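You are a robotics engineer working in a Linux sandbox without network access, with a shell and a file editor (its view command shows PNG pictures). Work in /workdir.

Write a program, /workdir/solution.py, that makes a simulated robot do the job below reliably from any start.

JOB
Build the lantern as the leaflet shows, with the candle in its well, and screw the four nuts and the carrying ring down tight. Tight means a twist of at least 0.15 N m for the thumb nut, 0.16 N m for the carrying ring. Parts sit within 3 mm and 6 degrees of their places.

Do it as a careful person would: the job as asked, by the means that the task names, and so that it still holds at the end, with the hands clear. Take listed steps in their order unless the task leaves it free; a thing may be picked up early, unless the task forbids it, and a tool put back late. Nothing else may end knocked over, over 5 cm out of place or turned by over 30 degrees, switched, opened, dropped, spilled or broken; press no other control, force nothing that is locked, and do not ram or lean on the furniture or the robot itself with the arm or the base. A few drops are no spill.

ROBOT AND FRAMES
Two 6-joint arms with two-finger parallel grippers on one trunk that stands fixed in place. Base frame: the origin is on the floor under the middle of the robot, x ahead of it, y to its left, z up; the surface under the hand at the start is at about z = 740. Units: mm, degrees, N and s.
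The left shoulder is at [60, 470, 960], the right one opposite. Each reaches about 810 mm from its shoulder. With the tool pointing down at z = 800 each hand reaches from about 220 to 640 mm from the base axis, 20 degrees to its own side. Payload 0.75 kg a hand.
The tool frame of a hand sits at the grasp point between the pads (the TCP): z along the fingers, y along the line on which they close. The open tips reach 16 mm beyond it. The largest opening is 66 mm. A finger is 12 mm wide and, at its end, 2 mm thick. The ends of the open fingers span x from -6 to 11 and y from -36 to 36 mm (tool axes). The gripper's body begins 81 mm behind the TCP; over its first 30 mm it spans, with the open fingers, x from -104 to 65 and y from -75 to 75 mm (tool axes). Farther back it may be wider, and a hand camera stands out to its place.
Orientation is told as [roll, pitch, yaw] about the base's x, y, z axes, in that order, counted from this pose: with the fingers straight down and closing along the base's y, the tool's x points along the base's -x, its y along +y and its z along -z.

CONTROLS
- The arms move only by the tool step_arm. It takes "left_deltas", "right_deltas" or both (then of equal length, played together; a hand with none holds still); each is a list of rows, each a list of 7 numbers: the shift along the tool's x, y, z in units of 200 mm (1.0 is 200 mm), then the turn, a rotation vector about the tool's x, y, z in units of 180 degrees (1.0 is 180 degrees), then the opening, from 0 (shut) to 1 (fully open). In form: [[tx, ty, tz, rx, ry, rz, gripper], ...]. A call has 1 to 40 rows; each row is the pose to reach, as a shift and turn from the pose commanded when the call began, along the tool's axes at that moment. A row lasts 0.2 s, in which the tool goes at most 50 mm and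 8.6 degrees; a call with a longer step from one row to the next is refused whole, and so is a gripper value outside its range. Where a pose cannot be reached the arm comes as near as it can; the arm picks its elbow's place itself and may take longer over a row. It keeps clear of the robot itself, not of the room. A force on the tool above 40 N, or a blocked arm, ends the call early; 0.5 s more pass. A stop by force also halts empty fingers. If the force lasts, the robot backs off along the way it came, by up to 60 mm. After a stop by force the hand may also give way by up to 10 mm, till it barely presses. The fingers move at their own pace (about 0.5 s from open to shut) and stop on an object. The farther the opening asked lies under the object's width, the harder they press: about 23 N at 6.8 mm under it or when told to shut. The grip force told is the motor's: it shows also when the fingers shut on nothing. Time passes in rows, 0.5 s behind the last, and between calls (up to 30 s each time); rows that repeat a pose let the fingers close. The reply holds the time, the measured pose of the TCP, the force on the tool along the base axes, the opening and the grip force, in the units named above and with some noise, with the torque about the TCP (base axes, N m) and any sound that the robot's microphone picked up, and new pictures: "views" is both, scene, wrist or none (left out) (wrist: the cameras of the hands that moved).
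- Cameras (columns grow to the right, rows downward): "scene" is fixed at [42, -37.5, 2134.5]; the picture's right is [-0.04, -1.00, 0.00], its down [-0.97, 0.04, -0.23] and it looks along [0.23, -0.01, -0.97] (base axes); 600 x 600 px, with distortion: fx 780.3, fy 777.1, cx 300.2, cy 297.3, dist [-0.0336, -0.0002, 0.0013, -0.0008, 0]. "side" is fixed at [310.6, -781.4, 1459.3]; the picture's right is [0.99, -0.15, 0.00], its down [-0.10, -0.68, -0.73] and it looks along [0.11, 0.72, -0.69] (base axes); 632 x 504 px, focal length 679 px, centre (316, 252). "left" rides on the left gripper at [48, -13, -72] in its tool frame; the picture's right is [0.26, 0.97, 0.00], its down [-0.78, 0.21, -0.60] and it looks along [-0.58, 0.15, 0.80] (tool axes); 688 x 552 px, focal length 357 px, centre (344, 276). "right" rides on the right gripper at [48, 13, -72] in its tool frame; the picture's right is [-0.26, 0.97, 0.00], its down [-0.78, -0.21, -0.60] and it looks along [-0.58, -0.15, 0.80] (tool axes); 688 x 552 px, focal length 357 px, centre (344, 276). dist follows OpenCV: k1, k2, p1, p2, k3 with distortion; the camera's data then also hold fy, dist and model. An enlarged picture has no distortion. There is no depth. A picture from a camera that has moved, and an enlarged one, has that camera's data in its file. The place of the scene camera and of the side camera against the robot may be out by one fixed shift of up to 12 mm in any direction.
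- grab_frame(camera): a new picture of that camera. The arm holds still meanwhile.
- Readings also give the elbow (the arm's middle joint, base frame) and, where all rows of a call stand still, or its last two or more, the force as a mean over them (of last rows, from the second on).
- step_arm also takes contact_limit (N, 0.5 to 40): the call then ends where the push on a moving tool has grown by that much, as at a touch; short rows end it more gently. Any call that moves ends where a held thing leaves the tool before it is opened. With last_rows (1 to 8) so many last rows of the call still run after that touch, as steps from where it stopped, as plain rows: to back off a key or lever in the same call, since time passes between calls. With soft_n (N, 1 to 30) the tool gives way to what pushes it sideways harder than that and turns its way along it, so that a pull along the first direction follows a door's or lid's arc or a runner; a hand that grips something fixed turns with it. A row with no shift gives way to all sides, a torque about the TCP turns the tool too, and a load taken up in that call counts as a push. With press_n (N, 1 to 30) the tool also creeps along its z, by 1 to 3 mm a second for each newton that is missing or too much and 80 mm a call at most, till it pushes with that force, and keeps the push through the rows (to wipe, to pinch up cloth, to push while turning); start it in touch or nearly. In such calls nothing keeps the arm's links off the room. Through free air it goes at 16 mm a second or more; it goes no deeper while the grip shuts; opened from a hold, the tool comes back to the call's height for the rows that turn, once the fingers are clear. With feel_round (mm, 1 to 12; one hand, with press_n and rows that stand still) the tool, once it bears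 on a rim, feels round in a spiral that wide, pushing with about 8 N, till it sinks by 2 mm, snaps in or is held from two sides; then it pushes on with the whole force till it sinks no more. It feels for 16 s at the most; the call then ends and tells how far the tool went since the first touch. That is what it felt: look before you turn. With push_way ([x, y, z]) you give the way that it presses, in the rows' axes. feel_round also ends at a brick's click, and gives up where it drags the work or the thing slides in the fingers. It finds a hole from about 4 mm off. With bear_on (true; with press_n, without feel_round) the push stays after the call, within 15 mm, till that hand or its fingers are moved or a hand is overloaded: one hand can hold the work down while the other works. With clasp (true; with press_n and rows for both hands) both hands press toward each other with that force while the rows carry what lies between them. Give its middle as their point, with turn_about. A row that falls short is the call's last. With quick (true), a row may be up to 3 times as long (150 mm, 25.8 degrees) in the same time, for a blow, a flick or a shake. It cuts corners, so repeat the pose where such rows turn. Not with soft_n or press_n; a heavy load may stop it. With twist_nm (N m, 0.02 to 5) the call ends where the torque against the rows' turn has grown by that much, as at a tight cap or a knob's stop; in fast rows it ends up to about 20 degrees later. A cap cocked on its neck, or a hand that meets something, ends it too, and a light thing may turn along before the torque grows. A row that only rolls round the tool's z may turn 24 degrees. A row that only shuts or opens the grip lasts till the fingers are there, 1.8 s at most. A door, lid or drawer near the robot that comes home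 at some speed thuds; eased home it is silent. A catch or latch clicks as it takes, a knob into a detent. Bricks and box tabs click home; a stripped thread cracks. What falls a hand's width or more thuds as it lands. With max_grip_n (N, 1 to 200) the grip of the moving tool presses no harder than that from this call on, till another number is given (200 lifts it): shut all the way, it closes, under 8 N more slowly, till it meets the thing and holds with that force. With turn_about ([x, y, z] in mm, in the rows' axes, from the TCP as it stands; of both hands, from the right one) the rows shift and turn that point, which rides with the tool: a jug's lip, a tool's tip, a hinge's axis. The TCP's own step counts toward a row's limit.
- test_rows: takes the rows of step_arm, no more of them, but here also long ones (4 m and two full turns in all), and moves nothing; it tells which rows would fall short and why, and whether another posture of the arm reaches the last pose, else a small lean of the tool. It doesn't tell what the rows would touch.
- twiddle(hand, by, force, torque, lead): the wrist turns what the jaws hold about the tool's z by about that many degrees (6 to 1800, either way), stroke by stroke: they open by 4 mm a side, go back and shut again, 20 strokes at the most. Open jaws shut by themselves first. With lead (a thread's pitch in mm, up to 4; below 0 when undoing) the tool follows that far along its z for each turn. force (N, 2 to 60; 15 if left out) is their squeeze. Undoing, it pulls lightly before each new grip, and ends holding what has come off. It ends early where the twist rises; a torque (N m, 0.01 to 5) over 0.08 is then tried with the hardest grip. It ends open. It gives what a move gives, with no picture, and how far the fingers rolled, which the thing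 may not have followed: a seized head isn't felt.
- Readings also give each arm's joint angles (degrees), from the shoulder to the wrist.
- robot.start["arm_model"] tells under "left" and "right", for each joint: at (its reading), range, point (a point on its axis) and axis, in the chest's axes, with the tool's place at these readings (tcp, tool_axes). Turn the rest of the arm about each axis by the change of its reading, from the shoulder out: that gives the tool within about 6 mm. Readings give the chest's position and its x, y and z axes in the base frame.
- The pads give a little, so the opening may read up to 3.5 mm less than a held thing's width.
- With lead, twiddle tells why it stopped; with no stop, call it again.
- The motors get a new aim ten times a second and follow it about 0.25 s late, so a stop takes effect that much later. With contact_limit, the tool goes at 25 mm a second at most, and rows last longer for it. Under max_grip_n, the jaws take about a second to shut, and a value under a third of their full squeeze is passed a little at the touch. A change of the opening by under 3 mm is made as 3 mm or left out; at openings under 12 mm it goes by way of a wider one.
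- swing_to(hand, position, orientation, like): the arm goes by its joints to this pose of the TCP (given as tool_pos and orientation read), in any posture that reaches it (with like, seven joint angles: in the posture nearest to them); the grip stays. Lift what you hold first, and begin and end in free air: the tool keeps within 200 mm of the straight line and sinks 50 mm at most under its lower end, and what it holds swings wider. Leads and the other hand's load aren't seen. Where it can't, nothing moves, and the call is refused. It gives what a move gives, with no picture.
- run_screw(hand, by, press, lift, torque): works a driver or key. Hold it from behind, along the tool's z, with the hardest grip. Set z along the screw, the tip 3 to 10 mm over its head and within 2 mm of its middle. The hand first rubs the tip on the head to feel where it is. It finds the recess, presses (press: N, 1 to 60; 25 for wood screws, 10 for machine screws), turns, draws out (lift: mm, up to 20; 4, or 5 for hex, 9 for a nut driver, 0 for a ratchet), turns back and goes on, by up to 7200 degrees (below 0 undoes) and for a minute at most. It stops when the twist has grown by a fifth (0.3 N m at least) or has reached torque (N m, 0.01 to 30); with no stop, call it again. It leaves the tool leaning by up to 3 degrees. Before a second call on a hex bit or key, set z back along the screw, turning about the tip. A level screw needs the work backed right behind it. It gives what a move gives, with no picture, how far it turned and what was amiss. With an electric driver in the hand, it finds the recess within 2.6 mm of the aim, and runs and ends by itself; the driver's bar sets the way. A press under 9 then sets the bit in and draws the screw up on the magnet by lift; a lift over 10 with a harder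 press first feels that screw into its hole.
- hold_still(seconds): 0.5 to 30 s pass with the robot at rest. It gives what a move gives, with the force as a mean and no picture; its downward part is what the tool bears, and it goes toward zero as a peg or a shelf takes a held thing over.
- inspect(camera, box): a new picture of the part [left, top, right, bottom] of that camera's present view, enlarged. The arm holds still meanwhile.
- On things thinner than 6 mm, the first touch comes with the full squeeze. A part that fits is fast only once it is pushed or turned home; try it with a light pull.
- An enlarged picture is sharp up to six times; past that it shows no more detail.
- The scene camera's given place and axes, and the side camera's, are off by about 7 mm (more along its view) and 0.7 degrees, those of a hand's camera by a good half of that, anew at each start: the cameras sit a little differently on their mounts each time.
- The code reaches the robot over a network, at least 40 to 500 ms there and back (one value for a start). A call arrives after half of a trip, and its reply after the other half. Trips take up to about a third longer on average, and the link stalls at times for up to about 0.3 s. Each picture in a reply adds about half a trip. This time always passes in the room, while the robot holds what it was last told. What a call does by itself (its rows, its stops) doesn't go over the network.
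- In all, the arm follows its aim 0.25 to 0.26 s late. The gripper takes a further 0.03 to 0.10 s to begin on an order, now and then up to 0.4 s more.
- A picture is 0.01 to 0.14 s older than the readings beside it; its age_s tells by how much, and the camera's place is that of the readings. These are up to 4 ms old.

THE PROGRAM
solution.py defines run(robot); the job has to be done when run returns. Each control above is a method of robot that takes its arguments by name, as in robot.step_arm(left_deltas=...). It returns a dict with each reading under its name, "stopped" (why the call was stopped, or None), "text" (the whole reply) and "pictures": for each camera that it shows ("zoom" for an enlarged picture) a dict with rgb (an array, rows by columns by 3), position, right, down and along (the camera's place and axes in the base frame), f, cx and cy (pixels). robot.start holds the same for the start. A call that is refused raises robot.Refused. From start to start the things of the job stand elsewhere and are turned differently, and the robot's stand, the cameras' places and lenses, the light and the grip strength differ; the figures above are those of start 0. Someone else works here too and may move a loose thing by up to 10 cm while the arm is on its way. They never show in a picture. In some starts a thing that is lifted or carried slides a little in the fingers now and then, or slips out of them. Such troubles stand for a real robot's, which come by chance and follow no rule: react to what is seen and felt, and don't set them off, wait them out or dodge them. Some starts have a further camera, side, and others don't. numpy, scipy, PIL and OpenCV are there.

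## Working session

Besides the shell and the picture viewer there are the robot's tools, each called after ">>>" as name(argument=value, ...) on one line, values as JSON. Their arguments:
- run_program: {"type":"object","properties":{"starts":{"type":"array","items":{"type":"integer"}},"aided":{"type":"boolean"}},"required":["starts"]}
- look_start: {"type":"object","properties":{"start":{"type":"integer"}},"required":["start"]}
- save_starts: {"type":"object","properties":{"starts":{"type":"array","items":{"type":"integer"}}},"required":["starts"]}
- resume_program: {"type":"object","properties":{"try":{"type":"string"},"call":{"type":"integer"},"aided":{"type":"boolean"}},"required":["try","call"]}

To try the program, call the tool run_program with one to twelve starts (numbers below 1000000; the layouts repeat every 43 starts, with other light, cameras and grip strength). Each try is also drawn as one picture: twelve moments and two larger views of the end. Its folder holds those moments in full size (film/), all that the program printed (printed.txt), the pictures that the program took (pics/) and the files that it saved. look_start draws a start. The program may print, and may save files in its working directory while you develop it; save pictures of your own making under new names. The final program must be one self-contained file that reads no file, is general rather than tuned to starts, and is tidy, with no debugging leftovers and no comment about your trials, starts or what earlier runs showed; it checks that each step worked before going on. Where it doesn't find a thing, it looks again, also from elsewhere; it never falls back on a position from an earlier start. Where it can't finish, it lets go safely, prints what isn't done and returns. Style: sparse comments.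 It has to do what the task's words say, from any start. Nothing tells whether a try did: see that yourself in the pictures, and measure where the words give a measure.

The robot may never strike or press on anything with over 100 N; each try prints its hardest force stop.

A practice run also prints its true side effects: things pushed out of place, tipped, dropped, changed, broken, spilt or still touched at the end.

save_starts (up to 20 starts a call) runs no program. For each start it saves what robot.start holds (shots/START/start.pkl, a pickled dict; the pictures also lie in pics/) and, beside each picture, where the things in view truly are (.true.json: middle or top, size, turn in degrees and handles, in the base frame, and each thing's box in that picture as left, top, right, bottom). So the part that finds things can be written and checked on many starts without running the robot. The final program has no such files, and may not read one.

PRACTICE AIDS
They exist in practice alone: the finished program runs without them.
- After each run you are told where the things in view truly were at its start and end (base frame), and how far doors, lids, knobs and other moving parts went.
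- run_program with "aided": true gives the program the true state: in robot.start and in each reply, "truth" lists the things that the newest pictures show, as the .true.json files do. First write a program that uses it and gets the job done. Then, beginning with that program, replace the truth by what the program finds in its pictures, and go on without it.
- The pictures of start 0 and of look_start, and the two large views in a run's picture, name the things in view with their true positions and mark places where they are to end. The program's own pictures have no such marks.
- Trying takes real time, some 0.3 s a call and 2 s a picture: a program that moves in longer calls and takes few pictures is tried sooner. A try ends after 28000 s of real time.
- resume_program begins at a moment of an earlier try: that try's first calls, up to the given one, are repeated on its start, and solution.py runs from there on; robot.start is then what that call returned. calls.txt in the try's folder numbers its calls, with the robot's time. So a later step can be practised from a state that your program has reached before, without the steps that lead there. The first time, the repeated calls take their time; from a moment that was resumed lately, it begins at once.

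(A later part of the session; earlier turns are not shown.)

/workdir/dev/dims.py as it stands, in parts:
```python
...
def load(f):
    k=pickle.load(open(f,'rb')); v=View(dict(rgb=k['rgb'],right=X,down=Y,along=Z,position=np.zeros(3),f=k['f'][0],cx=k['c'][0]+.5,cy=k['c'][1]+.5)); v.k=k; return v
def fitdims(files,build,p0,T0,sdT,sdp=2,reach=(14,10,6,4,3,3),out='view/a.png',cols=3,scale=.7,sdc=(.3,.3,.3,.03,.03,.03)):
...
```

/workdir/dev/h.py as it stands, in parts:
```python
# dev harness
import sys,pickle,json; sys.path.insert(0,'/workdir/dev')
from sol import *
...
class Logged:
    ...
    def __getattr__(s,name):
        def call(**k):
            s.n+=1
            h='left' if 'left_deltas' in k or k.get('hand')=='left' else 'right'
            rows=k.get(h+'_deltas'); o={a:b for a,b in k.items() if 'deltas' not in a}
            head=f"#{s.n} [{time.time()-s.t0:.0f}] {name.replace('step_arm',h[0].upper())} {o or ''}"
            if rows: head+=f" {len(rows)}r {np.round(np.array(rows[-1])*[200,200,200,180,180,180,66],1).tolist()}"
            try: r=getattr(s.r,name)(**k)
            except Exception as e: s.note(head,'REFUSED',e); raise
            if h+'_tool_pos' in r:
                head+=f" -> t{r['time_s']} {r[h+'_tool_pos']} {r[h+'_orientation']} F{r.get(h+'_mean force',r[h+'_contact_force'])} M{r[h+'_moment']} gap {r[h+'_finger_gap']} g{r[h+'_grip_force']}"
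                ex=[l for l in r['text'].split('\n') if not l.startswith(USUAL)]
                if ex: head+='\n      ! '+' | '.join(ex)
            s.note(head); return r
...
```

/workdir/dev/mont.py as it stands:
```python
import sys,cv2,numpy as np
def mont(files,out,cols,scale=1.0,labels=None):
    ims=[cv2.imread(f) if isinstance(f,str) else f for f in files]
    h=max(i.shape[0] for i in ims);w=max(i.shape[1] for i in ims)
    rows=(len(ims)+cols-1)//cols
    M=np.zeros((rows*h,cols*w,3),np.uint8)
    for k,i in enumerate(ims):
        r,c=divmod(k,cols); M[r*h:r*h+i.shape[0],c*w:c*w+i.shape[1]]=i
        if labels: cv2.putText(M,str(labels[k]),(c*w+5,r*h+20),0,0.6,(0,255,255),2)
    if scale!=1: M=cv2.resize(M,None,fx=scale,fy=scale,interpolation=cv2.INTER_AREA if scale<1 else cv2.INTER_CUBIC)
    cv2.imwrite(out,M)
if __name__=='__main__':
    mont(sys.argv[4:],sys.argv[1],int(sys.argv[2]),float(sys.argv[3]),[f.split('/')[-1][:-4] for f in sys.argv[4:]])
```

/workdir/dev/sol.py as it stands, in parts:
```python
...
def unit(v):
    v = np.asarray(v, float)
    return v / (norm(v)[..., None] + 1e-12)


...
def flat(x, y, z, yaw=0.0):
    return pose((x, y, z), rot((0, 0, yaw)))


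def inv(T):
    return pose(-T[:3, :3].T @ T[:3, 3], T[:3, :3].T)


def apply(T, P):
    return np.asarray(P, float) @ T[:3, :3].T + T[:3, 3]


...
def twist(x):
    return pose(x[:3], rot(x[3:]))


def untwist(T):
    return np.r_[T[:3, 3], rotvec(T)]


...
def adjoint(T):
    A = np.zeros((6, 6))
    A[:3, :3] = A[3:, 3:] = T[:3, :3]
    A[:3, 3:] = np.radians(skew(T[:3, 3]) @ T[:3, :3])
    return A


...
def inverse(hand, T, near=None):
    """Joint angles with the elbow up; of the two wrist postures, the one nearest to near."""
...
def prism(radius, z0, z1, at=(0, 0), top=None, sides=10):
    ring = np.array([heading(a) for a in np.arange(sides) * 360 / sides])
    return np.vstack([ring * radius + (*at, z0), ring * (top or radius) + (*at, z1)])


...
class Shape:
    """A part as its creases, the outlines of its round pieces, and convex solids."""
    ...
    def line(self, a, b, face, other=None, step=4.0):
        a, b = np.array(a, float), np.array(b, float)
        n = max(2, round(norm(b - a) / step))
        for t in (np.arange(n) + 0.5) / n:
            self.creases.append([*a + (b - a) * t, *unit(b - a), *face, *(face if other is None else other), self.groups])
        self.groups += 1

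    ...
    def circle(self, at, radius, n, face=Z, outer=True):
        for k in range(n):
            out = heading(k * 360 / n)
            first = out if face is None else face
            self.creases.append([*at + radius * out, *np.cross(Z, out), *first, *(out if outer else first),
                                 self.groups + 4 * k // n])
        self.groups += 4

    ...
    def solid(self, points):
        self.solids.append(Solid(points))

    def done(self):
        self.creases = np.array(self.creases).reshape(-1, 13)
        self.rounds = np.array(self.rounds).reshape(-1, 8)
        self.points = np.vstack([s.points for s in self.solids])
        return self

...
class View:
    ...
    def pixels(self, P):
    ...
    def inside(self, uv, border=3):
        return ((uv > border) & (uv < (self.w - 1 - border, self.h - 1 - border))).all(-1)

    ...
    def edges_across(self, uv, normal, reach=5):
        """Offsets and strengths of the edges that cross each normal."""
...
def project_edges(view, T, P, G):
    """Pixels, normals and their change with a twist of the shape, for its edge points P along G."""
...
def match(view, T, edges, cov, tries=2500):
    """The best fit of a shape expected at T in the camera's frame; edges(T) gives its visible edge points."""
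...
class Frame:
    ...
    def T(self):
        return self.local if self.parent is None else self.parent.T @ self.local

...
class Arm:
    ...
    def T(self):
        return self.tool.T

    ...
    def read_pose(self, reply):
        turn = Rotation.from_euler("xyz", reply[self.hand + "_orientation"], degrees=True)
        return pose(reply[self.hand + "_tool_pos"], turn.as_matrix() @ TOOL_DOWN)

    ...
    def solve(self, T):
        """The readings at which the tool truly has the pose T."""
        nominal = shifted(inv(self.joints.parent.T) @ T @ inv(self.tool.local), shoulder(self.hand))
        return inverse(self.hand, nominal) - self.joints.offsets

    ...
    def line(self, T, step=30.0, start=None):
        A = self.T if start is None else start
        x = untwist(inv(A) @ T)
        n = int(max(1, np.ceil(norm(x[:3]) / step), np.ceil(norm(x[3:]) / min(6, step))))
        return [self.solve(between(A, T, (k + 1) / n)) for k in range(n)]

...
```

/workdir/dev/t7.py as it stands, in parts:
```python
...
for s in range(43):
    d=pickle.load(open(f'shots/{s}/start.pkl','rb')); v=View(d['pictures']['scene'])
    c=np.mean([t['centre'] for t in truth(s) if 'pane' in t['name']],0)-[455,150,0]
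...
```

```bash
cd /workdir/runs/020_start0; tail -n +12 log.txt | cut -c1-330 | grep -v grab_frame; ls *.png; python3 ../../dev/mont.py ../../view/a.png 4 0.55 o000.png k002.png o003.png o007.png o008.png o009.png o010.png o011.png
```

```text
#12 [20] R  12r [119.2, -28.9, 289.6, -0.1, -14.6, 27.4, 45.0] -> t32.5 [267.4, -344.1, 798.5] [-0.8, 0.1, 40.2] F[0.8, 0.3, 1.5] M[-0.05, 0.06, -0.03] gap 45.0 g0.1
TRUE {'centre': [268.0, -346.0, 746.0], 'size': [21.0, 21.0, 13.0], 'yaw': -88.0, 'tilt': 0, 'foot_top_z': [740.0, 753.0]}
#15 [23] inspect {'camera': 'right', 'box': [271, 115, 391, 235]}
#16 [24] R  4r [-2.8, 0.0, 42.2, -0.0, -0.2, -0.2, 45.0] -> t34.7 [268.9, -343.1, 756.0] [-0.7, -0.2, 40.2] F[-1.1, 0.1, 6.6] M[-0.21, 0.04, 0.0] gap 45.0 g0.3
#17 [25] R  2r [0.0, 0.0, 0.0, 0.0, 0.0, 0.0, 0.0] -> t35.9 [271.2, -345.7, 756.0] [-0.9, -0.4, 40.1] F[0.36, -3.89, 13.43] M[-0.11, 0.26, 0.07] gap 19.8 g23.1
#18 [26] R  3r [-6.5, -3.9, -47.0, 0.5, -1.6, -0.1, 0.0] -> t37.1 [271.7, -344.1, 796.6] [-1.0, -0.6, 40.2] F[0.1, -0.2, -3.1] M[0.05, -0.08, 0.04] gap 19.8 g22.8
in hand [  0.58  -0.04  18.17 -60.64 167.56   0.52]
#20 [28] R  16r [-250.9, 132.9, -113.7, 1.2, 1.6, 1.3, 0.0] -> t41.4 [376.8, -79.2, 920.1] [-2.3, -0.1, 39.0] F[-0.5, -0.4, -0.3] M[-0.03, 0.04, 0.02] gap 19.8 g23.8
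rel [  -0.39    0.46    8.16   -2.5    -0.57 -171.84] [('base', 0.9), ('board', 0.9), ('nut', 0.64), ('nut', 0.59)]
#22 [34] R  2r [-1.2, -0.7, 0.4, -0.7, -0.8, -0.1, 0.0] -> t42.8 [378.3, -79.1, 917.0] [-1.9, -0.5, 39.0] F[1.6, 0.9, 0.5] M[-0.08, 0.05, -0.01] gap 19.8 g22.8
#23 [35] R  2r [1.4, 3.7, 6.2, 0.1, 0.6, -0.0, 0.0] -> t43.8 [376.1, -77.3, 913.7] [-1.9, -0.5, 39.0] F[0.1, 0.3, 1.2] M[-0.05, 0.09, -0.01] gap 19.8 g22.4
#24 [36] R  2r [-2.0, -3.4, -5.1, -0.1, -0.3, -0.1, 0.0] -> t44.8 [376.6, -79.4, 914.3] [-2.1, -0.1, 38.9] F[-2.2, -3.3, 0.6] M[0.1, -0.03, 0.0] gap 19.8 g22.9
rel [  -0.07    0.57    2.66   -2.2    -0.9  -171.98] [('base', 0.93), ('board', 0.92), ('nut', 0.62), ('nut', 0.54)]
#26 [38] R  15r [3.4, 2.5, 14.1, 0.2, 1.1, -0.4, 0.0] -> t48.9 [377.9, -79.4, 907.1] [-2.1, -0.1, 39.0] F[-0.7, -1.3, 8.6] M[0.07, 0.01, -0.07] gap 19.0 g23.1
rel [  -1.77   -1.05   -4.29  -10.01   -3.55 -171.83] [('base', 0.94), ('board', 0.94), ('nut', 0.61), ('nut', 0.58)]
#28 [44] inspect {'camera': 'side', 'box': [266, 177, 306, 217]}
TRUE {'centre': [376.0, -80.0, 899.0], 'size': [21.0, 21.0, 13.0], 'yaw': -78.0, 'tilt': 0, 'foot_top_z': [893.0, 906.0]}
#30 [46] twiddle {'hand': 'right', 'by': 360, 'lead': 1.0, 'torque': 0.2} -> t76.0 [378.7, -80.0, 908.4] [-2.1, 1.2, 40.3] F[-0.49, -0.47, 0.16] M[0.01, -0.01, 0.01] gap 30.8 g0.0
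      ! fingers rolled: 360.0 | strokes: 4
#31 [70] inspect {'camera': 'side', 'box': [266, 177, 306, 217]}
TRUE {'centre': [377.0, -81.0, 898.0], 'size': [21.0, 21.0, 13.0], 'yaw': -71.0, 'tilt': 0, 'foot_top_z': [892.0, 905.0]}
#33 [71] twiddle {'hand': 'right', 'by': 360, 'lead': 1.0, 'torque': 0.2} -> t103.7 [376.1, -81.0, 903.5] [-2.5, 1.4, 41.2] F[-0.86, -1.29, -1.41] M[0.05, -0.04, 0.03] gap 30.8 g0.1
      ! fingers rolled: 360.0 | strokes: 4
#34 [96] inspect {'camera': 'side', 'box': [264, 181, 304, 221]}
TRUE {'centre': [373.0, -85.0, 897.0], 'size': [21.0, 21.0, 13.0], 'yaw': -70.0, 'tilt': 0, 'foot_top_z': [891.0, 904.0]}
#36 [97] twiddle {'hand': 'right', 'by': 360, 'lead': 1.0, 'torque': 0.2} -> t138.2 [374.8, -81.2, 893.6] [-2.5, 1.3, 42.8] F[1.9, 2.22, 0.25] M[-0.09, 0.07, -0.05] gap 50.5 g0.1
      ! fingers rolled: 360.0 | strokes: 4
#37 [128] inspect {'camera': 'side', 'box': [263, 187, 303, 227]}
TRUE {'centre': [371.0, -85.0, 897.0], 'size': [21.0, 21.0, 13.0], 'yaw': -24.0, 'tilt': 0, 'foot_top_z': [890.0, 903.0]}
film.png
k001.png
k002.png
k004.png
o000.png
o003.png
o005.png
o006.png
o007.png
o008.png
o009.png
o010.png
o011.png
```

View /workdir/view/a.png

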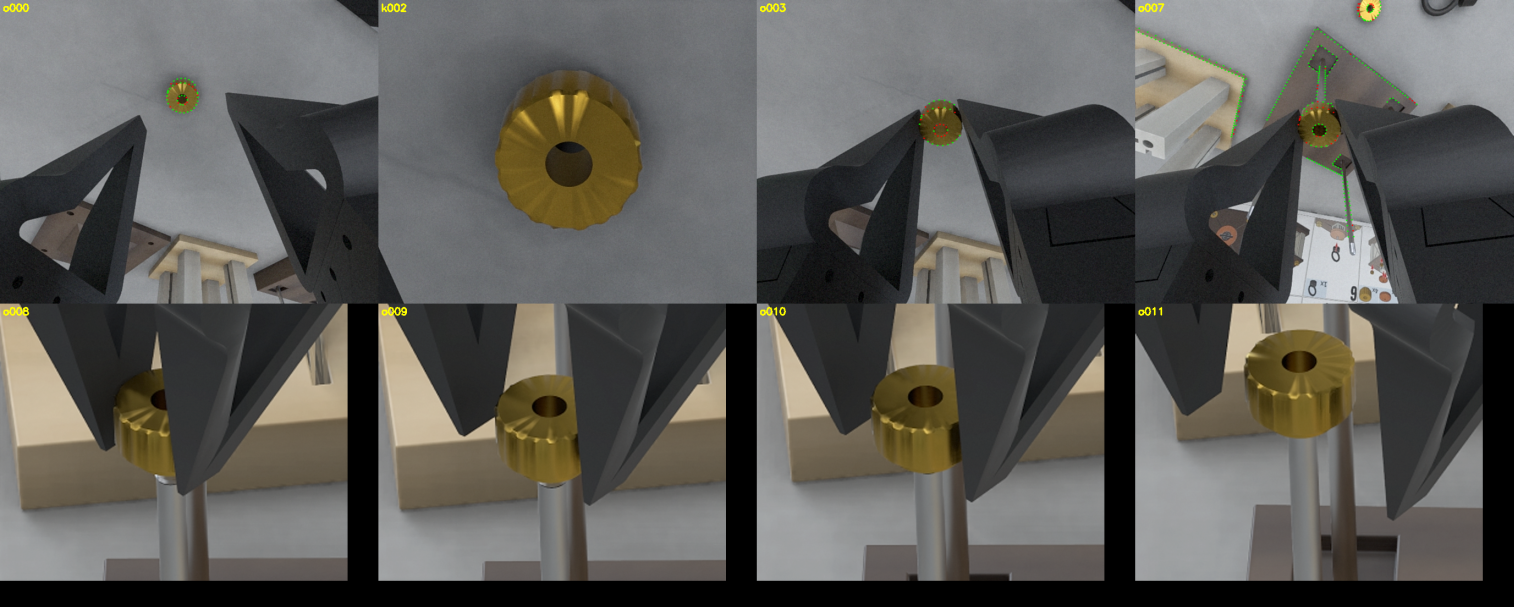

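```bash
cd /workdir
python3 dev/mont.py view/a.png 4 0.8 shots/{2,7,11,19,21,31,39,40}/pics/000_scene.png; ls shots/2/pics; ls -la --time-style=full-iso runs | head -20
```

```text
000_left.json
000_left.png
000_left.true.json
000_right.json
000_right.png
000_right.true.json
000_scene.json
000_scene.png
000_scene.true.json
000_side.json
000_side.png
000_side.true.json
total 92
drwxr-xr-x 23 agent agent 4096 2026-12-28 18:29:59.891052908 +0000 .
drwxr-xr-x  8 agent agent 4096 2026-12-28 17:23:27.506862047 +0000 ..
drwxr-xr-x  4 agent agent 4096 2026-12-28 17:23:37.198862511 +0000 004_start0
drwxr-xr-x  4 agent agent 4096 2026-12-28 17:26:23.762870473 +0000 005_start0
drwxr-xr-x  4 agent agent 4096 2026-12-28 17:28:55.354877720 +0000 006_start0
drwxr-xr-x  4 agent agent 4096 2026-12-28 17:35:58.778897963 +0000 007_start0
drwxr-xr-x  4 agent agent 4096 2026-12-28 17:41:38.534914205 +0000 008_start1
drwxr-xr-x  4 agent agent 4096 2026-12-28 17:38:56.198906445 +0000 008_start2
drwxr-xr-x  4 agent agent 4096 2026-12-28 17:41:38.938914225 +0000 008_start4
drwxr-xr-x  4 agent agent 4096 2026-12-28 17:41:16.030913129 +0000 008_start5
drwxr-xr-x  4 agent agent 4096 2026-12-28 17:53:33.830948401 +0000 009_start0
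drwxr-xr-x  4 agent agent 4096 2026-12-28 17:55:35.386954212 +0000 010_start0
drwxr-xr-x  4 agent agent 4096 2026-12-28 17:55:37.070954293 +0000 010_start1
drwxr-xr-x  4 agent agent 4096 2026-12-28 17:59:54.234966587 +0000 011_start0
drwxr-xr-x  4 agent agent 4096 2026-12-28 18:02:36.886974362 +0000 012_start0
drwxr-xr-x  4 agent agent 4096 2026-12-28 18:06:00.930984117 +0000 013_start0
drwxr-xr-x  4 agent agent 4096 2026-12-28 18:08:40.998991769 +0000 014_start0
drwxr-xr-x  4 agent agent 4096 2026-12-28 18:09:38.298994509 +0000 015_start0
drwxr-xr-x  4 agent agent 4096 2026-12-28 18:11:11.702998974 +0000 016_start0
```

View /workdir/view/a.png

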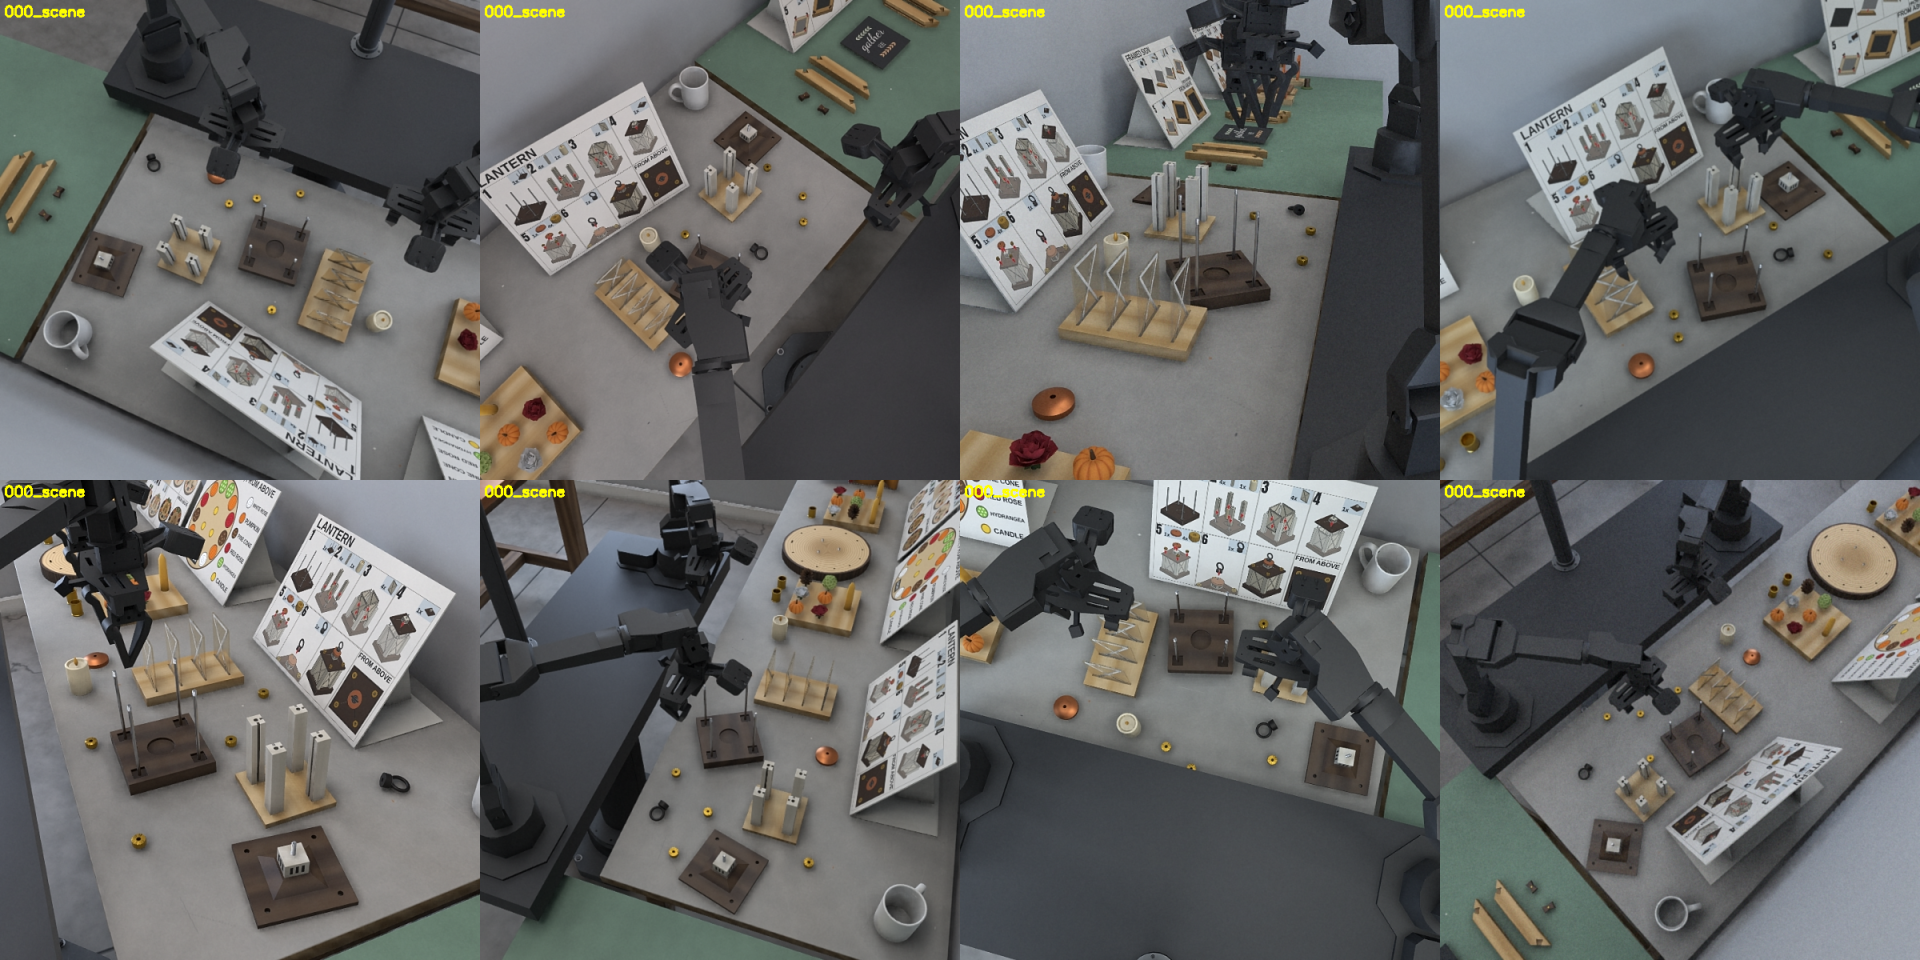

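```bash
cd /workdir; cat > dev/t20.py <<'E'
import sys; sys.path.insert(0,'/workdir/dev')
from h import *
import glob
d=pickle.load(open('runs/020_start0/k001.pkl','rb'))
im=d['rgb'][...,::-1]
g=lambda im:(255*np.clip(im/140.,0,1)**.7).astype(np.uint8)
a=cv2.resize(g(im[130:400,130:330]),None,fx=3.5,fy=3.5,interpolation=cv2.INTER_CUBIC)
b=cv2.resize(g(im[130:400,380:620]),None,fx=3.5,fy=3.5,interpolation=cv2.INTER_CUBIC)
out=np.hstack([a,b])
for x0,w,off in((130,200,0),(380,240,700)):
    for u in range(x0+(-x0)%20,x0+w,20): cv2.putText(out,str(u),(int((u-x0+.5)*3.5)+off-12,14),0,.4,(0,0,255)); cv2.line(out,(int((u-x0+.5)*3.5)+off,16),(int((u-x0+.5)*3.5)+off,26),(0,0,255))
for v in range(140,400,20): cv2.putText(out,str(v),(680,int((v-130+.5)*3.5)+4),0,.4,(0,0,255))
cv2.imwrite('view/a.png',out); print(d['gap'],untwist(inv(d['tool'])@d['cam']),d['f'],d['c']); print(len(glob.glob('runs/*/k*.pkl')))
E
python3 dev/t20.py; ls runs/020_start0/pics | head; cat runs/020_start0/pics/$(ls runs/020_start0/pics | grep right.json | head -1)
```

```text
45.0 [ 47.68  14.87 -76.4  -25.96 -33.64 100.52] [356.8 356.8] [343.5 275.5]
47
000_left.json
000_left.png
000_right.json
000_right.png
000_scene.json
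000_scene.png
000_side.json
000_side.png
004_scene.json
004_scene.png
{"position": [286.0, -98.2, 1099.8], "right": [0.2505, 0.968, -0.0131], "down": [0.7811, -0.1942, 0.5935], "along": [0.572, -0.1589, -0.8047], "f": 356.8, "cx": 344.0, "cy": 276.0, "age_s": 0.04}
```

View /workdir/view/a.png

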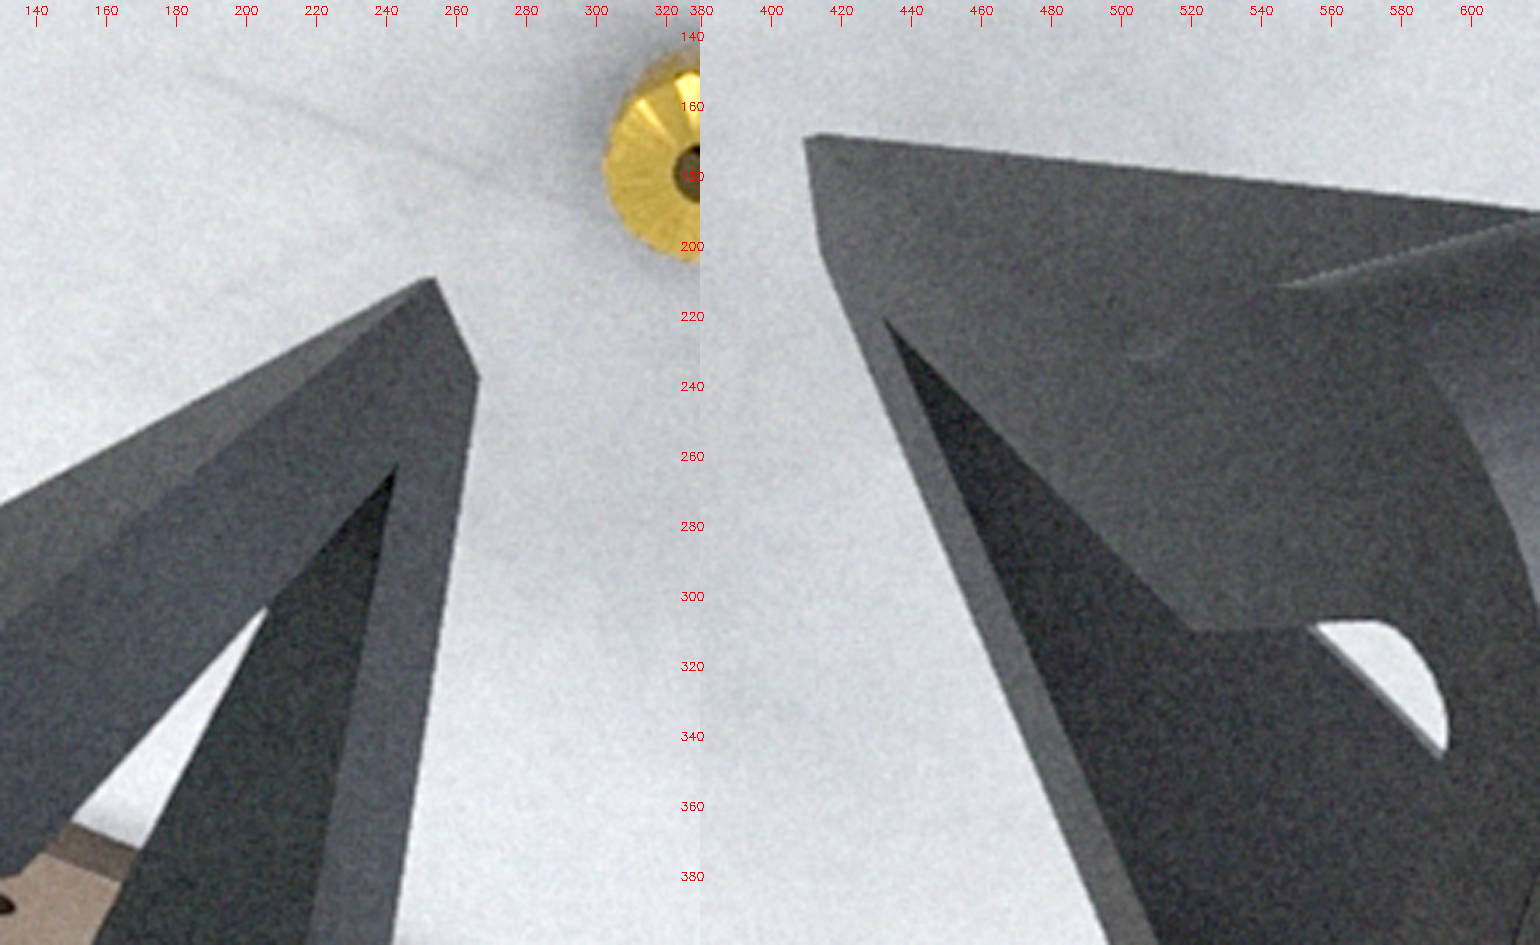

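```bash
cd /workdir; cat > dev/t21.py <<'E'
import sys; sys.path.insert(0,'/workdir/dev')
from h import *
import glob
from scipy.optimize import least_squares
d=pickle.load(open('runs/020_start0/k001.pkl','rb')); cam=inv(d['tool'])@d['cam']
def lines(p,gap):
    L=[((p[0],p[1],p[2]),(p[3],p[4],p[5])),((p[3],p[4],p[5]),(p[6],p[7],-25)),((p[8],p[9],p[2]),(p[10],p[11],-10))]
    return np.array([(np.array(l)+(0,gap/2,0))*(1,s,1) for s in(-1,1) for l in L])
def res(p,gap,cam,f,c,uv,k):
    L=apply(inv(cam),lines(p,gap)); L=L[...,:2]/L[...,2:]*f+c; a,b=L[k,0],L[k,1]; t=unit(b-a); return (uv-a)[:,0]*t[:,1]-(uv-a)[:,1]*t[:,0]
uv=np.array([(254.5,208.5),(266.5,238),(266.5,238),(241.5,399),(251,209),(130,274.5),(409.5,169),(414,202.5),(414,202.5),(497,399),(414,167.5),(619,190)]); k=np.repeat(range(6),2)
p0=np.array([10,0,16,-3,0,16,-17,3,10,2,17,13.])
p=least_squares(lambda p:np.r_[res(p,45,cam,d['f'],d['c'],uv,k),(p-p0)*.1],p0).x; print(p)
def edges_of(p,gap):
    P,G,g=[],[],[]
    for i,(a,b) in enumerate(lines(p,gap)):
        n=8 if i%3==0 else 16
        for t in np.linspace(.12,.9,n): P.append(a+(b-a)*t); G.append(unit(b-a)); g.append(i)
    return np.array(P),np.array(G),np.array(g)
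pics=[]
for s in range(46):
    st=pickle.load(open(f'shots/{s}/start.pkl','rb'))
    for h in('left','right'):
        v=View(st['pictures'][h]); m=inv(Arm.read_pose(type('A',(),dict(hand=h)),st))@v.told; pics.append([(s,h),v,st[h+'_finger_gap'],m])
        if s<2: print(h,untwist(m))
m0={h:[x[3] for x in pics if x[0]==(0,h)][0] for h in('left','right')}
for f in sorted(glob.glob('runs/*_start0/k*.pkl')):
    d=pickle.load(open(f,'rb'))
    if d['f'][0]>400 or d['gap']>60: continue
    v=View(dict(rgb=d['rgb'],right=X,down=Y,along=Z,position=(0,0,0),f=d['f'][0],cx=344,cy=276)); pics.append([(0,d['hand']),v,d['gap'],m0[d['hand']]])
print(len(pics))
for it in range(2):
    obs=[]
    for key,v,gap,m in pics:
        E=edges_of(p,gap); A=adjoint(m); cov=A@np.diag([3,3,3,.4,.4,.4])**2@A.T+np.diag([.3,.3,.3,.3,.3,.3])**2
        def vis(T):
            ok=v.inside(v.pixels(apply(T,E[0])),6); return [e[ok] for e in E]
        f=match(v,inv(m),vis,cov)
        if f.share<.7: print('poor',key,gap,round(f.share,2),end='; '); continue
        P,G,g=vis(inv(m)@twist(f.x)); uv,n,J=project_edges(v,inv(m)@twist(f.x),P,G); off,st=v.edges_across(uv,n,3); j=(st*np.exp(-.5*(off/1.5)**2)).argmax(1); r=np.arange(len(j)); ok=st[r,j]>.5
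        obs.append((key,gap,m,v.f,v.c,(uv+n*off[r,j][:,None])[ok],g[ok]))
    keys=sorted({o[0] for o in obs}); xs={k:np.zeros(6) for k in keys}; W=np.diag(1/np.array([2.5,2.5,2.5,.3,.3,.3])**2)
    for _ in range(8):
        Hp=np.eye(12)*.01; gp=np.zeros(12); back={}; rr=[]
        for key in keys:
            F=lambda z:np.concatenate([res(z[:12],o[1],o[2]@twist(z[12:]),*o[3:]) for o in obs if o[0]==key])
            z=np.r_[p,xs[key]]; r=F(z); J=np.array([(F(z+e*1e-4)-r)/1e-4 for e in np.eye(18)]).T; w=1/(1+(r/.5)**2)/.6**2; rr.append(r)
            H=J.T@(w[:,None]*J); g=J.T@(w*r); H[12:,12:]+=W; g[12:]+=W@xs[key]; Hi=np.linalg.inv(H[12:,12:])
            Hp+=H[:12,:12]-H[:12,12:]@Hi@H[12:,:12]; gp+=g[:12]-H[:12,12:]@Hi@g[12:]; back[key]=Hi,H[12:,:12],g[12:]
        dp=-np.linalg.solve(Hp,gp); p=p+dp
        for key,(Hi,Hc,g) in back.items(): xs[key]=xs[key]-Hi@(g+Hc@dp)
    rr=np.concatenate(rr); print('\n',len(obs),p,'sd',np.sqrt(np.diag(np.linalg.inv(Hp))),'med',np.median(abs(rr)))
    X_=np.array(list(xs.values())); print(X_.mean(0),X_.std(0),xs[0,'right'],xs[0,'left'])
E
time python3 dev/t21.py
```

```text
[  8.98   1.15  22.42  -2.46   0.83  20.52 -19.42   5.71   6.7    4.62  13.28  18.57]
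left [ 48.01 -12.91 -72.64 -31.21 -23.94  72.35]
right [ 49.28  13.39 -71.74 -25.81 -33.37 100.68]
left [ 47.92 -12.83 -72.61 -31.16 -23.95  72.47]
right [ 48.89  12.75 -71.88 -25.65 -33.25 100.83]
94
poor (21, 'right') 66.1 0.64; 
 93 [  9.6    0.09  17.37  -2.35  -0.07  17.04 -17.03   3.93   7.34   2.36  13.12  13.48] sd [9.99 0.15 0.41 0.28 0.05 0.3  0.3  0.06 0.28 0.21 0.28 0.2 ] med 0.06010236376189271
[0.37 0.03 0.02 0.   0.02 0.04] [2.26 2.77 4.88 0.21 0.22 0.25] [ 1.88  5.59 -2.28 -0.18 -0.1   0.05] [ 2.57 -1.71  1.68  0.41  0.06 -0.25]
poor (21, 'right') 66.1 0.66; 
 93 [  9.61   0.09  17.34  -2.33  -0.07  17.02 -17.04   3.93   7.37   2.26  13.13  13.43] sd [9.99 0.15 0.41 0.28 0.05 0.3  0.3  0.06 0.28 0.21 0.28 0.21] med 0.0553128628274413
[ 0.36  0.03  0.02 -0.    0.02  0.04] [2.26 2.76 4.84 0.2  0.2  0.25] [ 1.9   5.6  -2.28 -0.18 -0.12  0.04] [ 2.55 -1.76  1.66  0.37  0.07 -0.26]
real	0m23.413s
user	0m40.309s
sys	0m2.658s
```

```bash
cd /workdir; python3 - <<'E'
import sys; sys.path.insert(0,'/workdir/dev')
from h import *
for s in (0,1):
  st=pickle.load(open(f'shots/{s}/start.pkl','rb'))
  for h in('right','left'):
    m=st['arm_model'][h]
    if s==0 and h=='right': print(m)
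    T=Arm.read_pose(type('A',(),dict(hand=h)),st); q=inverse(h,T); print(q, st[h+'_joint angles'])
E
grep -n "" dev/t9.py | head -0; sed -n 1,12p runs/020_start0/calls.txt | cut -c1-200
```

```text
{'at': [52.5, 18.98, 0.0, 70.41, -0.03, 91.46, 52.23], 'range': [[-175.0, 175.0], [-104.0, 70.0], [0.0, 0.0], [2.0, 178.0], [-175.0, 175.0], [-105.0, 126.0], [-175.0, 175.0]], 'point': [[60.0, -470.0, -48.1], [60.0, -470.0, 0.0], [60.0, -470.0, 0.0], [153.7, -347.9, 264.3], [275.4, -189.3, 266.4], [336.3, -109.9, 267.5], [335.4, -111.2, 162.8]], 'axis': [[0.0, 0.0, 1.0], [-0.7933, 0.6088, 0.0], [0.0, 0.0, 0.0], [-0.7933, 0.6088, 0.0], [0.6088, 0.7933, 0.0106], [-0.7933, 0.6088, -0.0006], [-0.0087, -0.0122, -0.9999]], 'slides': [False, False, False, False, False, False, False], 'tcp': [334.7, -112.4, 67.8], 'tool_axes': [[-1.0, -0.0039, 0.0079], [-0.004, 0.9999, -0.0122], [-0.0079, -0.0122, -0.9999]]}
[52.49 18.92 70.47 -0.03 91.47 52.29] [52.5, 19.0, 0.0, 70.4, 0.0, 91.5, 52.2]
[41.39 10.55 87.35 -0.06 82.95 41.2 ] [41.4, 10.7, 0.0, 87.3, 0.0, 83.0, 41.1]
[41.21  9.21 82.36  0.09 89.15 40.9 ] [41.2, 9.4, 0.0, 82.2, 0.2, 89.2, 40.8]
[54.64 28.97 57.23  0.1  94.86 54.34] [54.6, 29.1, 0.0, 57.1, 0.1, 94.9, 54.3]
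1 4.7 s step_arm
2 9.9 s step_arm
3 10.0 s grab_frame
4 14.3 s step_arm
5 14.4 s grab_frame
6 18.2 s step_arm
7 18.3 s grab_frame
8 24.3 s step_arm
9 24.4 s grab_frame
10 29.2 s step_arm
11 29.3 s grab_frame
12 32.5 s step_arm
```

```bash
cd /workdir
cat > dev/t22.py <<'E'
import sys; sys.path.insert(0,'/workdir/dev')
from h import *
from scipy.optimize import least_squares
for s,uv in ((21,[(316,194),(444,334),(570,139),(401,41)]),(19,[(132,300),(345,197),(298,60),(92,160)])):
    v=View(pickle.load(open(f'shots/{s}/start.pkl','rb'))['pictures']['scene'])
    def F(p):
        w,l,a=p[3:]; up=np.array([np.cos(np.radians(a)),0,np.sin(np.radians(a))])*l
        P=np.array([Y*w/2,-Y*w/2,-Y*w/2+up,Y*w/2+up]); return (v.pixels(apply(inv(v.told)@flat(p[0],p[1],740,p[2]),P))-uv).ravel()
    r=least_squares(F,[650,0,0,350,250,55]); print(r.x,r.fun)
    v0=v
E
python3 dev/t22.py; python3 dev/mont.py view/a.png 2 1.4 shots/21/pics/000_scene.png shots/19/pics/000_scene.png; cat dev/dims.py
```

```text
[707.57 107.14   0.83 428.77 303.83  60.51] [ 0.79  1.03 -0.76 -1.01  0.8   0.92 -0.88 -0.98]
[646.34 -80.75   0.93 453.71 281.23  61.67] [ 10.21  -2.6   -5.    -0.59   5.72   3.47 -10.32  -0.29]
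import sys,glob; sys.path.insert(0,'/workdir/dev')
from h import *
from scipy.optimize import least_squares
from mont import mont
def load(f):
    k=pickle.load(open(f,'rb')); v=View(dict(rgb=k['rgb'],right=X,down=Y,along=Z,position=np.zeros(3),f=k['f'][0],cx=k['c'][0]+.5,cy=k['c'][1]+.5)); v.k=k; return v
def fitdims(files,build,p0,T0,sdT,sdp=2,reach=(14,10,6,4,3,3),out='view/a.png',cols=3,scale=.7,sdc=(.3,.3,.3,.03,.03,.03)):
    V=[load(f) for f in files]; n=len(p0); x=np.zeros(n+6+6*len(V)); sd=np.r_[np.ones(n)*sdp,sdT,np.tile(sdc,len(V))]
    def Tc(x,i): return inv(V[i].k['cam']@twist(x[n+6+6*i:n+12+6*i]))@T0@twist(x[n:n+6])
    def pts(s,T,i):
        s2=s; eye=inv(T)[:3,3]; c=s.creases; r=s.rounds
        ray=unit(eye-c[:,:3]); ok=[np.maximum((ray*c[:,6:9]).sum(1),(ray*c[:,9:12]).sum(1))>.08]; P=[c[:,:3]]; G=[c[:,3:6]]
        ray=eye-r[:,:3]; ray-=(ray*r[:,3:6]).sum(1,keepdims=True)*r[:,3:6]; cos=np.minimum(r[:,6:7]/(norm(ray)[:,None]+1e-9),.99); ray=unit(ray)
        for sg in(1,-1): P.append(r[:,:3]+r[:,6:7]*(cos*ray+sg*np.sqrt(1-cos**2)*np.cross(r[:,3:6],ray))); G.append(r[:,3:6]); ok.append(cos[:,0]<.8)
        return np.vstack(P),np.vstack(G),np.concatenate(ok)
    for R in reach:
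        s=build(p0+x[:n]); obs=[]
        for i,v in enumerate(V):
            T=Tc(x,i); P,G,ok=pts(s,T,i); F=inv(v.k['cam'])@v.k['tool']
            sc=[(T,so,-.15) for so in s.solids if not s.clear]+[(F@pose(sg*v.k['gap']/2*Y),so,.6) for sg,so in FINGERS.items()]
            ok&=World.unhidden(v,apply(T,P),sc); uv,nr,_=project_edges(v,T,P[ok],G[ok])
            off,st=v.edges_across(uv,nr,R); k=(st*np.exp(-.5*(off/(R*.6))**2)).argmax(1); r=np.arange(len(uv))
            obs.append((ok,uv+off[r,k][:,None]*nr,nr,st[r,k]))
        def res(x):
            s=build(p0+x[:n]); o=[x/sd]
            for i,(ok,t,nr,w) in enumerate(obs):
                T=Tc(x,i); o.append(w*((V[i].pixels(apply(T,pts(s,T,i)[0][ok]))-t)*nr).sum(1)/.7)
            return np.concatenate(o)
        x=least_squares(res,x,loss='cauchy',f_scale=max(1,R/4),x_scale=sd,max_nfev=6,diff_step=None).x
    print('p',p0+x[:n],'pose',untwist(T0@twist(x[n:n+6])),'twist',x[n:n+6]); ims=[]; s=build(p0+x[:n])
    for i,(ok,t,nr,w) in enumerate(obs):
        T=Tc(x,i); uv=V[i].pixels(apply(T,pts(s,T,i)[0][ok])); f=Fit(0,0,(w>.35)&(abs(((uv-t)*nr).sum(1))<1.2),uv); f.good=1; overlay(V[i],[f],'/tmp/o.png'); ims.append(cv2.imread('/tmp/o.png'))
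    return ims
K=lambda *a:[f'runs/012_start0/k{i:03d}.pkl' for i in a]
if __name__=='__main__':
    def ring(p):
        s=Shape(); s.circle(p[1]*Z,p[0],24); s.circle(0*Z,p[0],24,face=-Z); s.cylinder((0,0),p[0],3,11,4); s.solid(prism(p[0]-.1,0,p[1])); s.hoop(p[2]*Z,p[3],p[4],32); s.circle(0*Z,p[5],12,face=-Z,outer=False); return s.done()
    v=load(K(1)[0])
    def hit(v,uv,z): 
        C=v.k['cam']; d=C[:3,:3]@np.r_[(np.array(uv)-v.c)/v.f,1]; return C[:3,3]+d*(z-C[2,3])/d[2]
    a=hit(v,np.array([341,236])/.55,752); b=hit(v,np.array([245,197])/.55,746); z=unit(b-a); xx=unit(np.cross(Z,z)); print(a,b)
    ims=fitdims(K(0,1,2,3,4,5,6,7),ring,np.array([12,14,31,15.5,3,3.]),pose(a,np.array([xx,np.cross(z,xx),z]).T),[3,3,3,10,10,10],reach=(20,14,10,6,4,3,3))[1::2]
    def cowl(p):
        s=Shape(); s.circle(p[1]*Z,p[0],36); s.circle(0*Z,p[0],36,face=-Z); s.circle(p[2]*Z,p[3],12,outer=False); s.solid(np.vstack([prism(p[0]-.2,0,p[1]),prism(4,8,p[2])])); return s.done()
    ims+=fitdims(K(14,15,16,17,18,19),cowl,np.array([27,9,16,3.6]),flat(418,289,740),[2,2,.2,.01,.01,.01])[1::2]
    def candle(p):
        s=Shape(); s.circle(p[1]*Z,p[0]-.4,32); s.circle(p[1]*Z,p[2],32,outer=False); s.circle(0*Z,p[0],32,face=-Z); s.cylinder((0,0),p[0],6,54,10); s.solid(prism(p[0]-.5,0,p[1])); return s.done()
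    ims+=fitdims(K(20,21,22,23,24,25),candle,np.array([22,63,17.5]),flat(271,254,740),[2,2,.2,.01,.01,.01])[1::2]
    mont(ims,'view/a.png',4,.55)
```

```bash
cd /workdir; cat > dev/t23.py <<'E'
import sys; sys.path.insert(0,'/workdir/dev')
from dims import *
def nut(p):
    s=Shape(); s.circle(p[1]*Z,p[0],32); s.circle(p[2]*Z,p[5],32,face=-Z); s.circle(13*Z,p[3],16,outer=False); s.solid(prism(p[0]-.2,p[2],p[1])); return s.done()
ims=fitdims(['runs/020_start0/k001.pkl','runs/020_start0/k002.pkl'],nut,np.array([10.2,12.5,3,3.3,0,10.2]),flat(268,-346,740),[2,2,.2,.01,.01,.01],reach=(20,14,10,6,4,3,3))
mont([ims[1],cv2.imread('runs/020_start0/o011.png')],'view/a.png',2,1)
E
python3 dev/t23.py
```

```text
p [10.09 13.6   2.99  3.4   0.   10.31] pose [ 267.7  -346.08  740.      0.     -0.      0.  ] twist [-0.3  -0.08 -0.    0.   -0.    0.  ]
```

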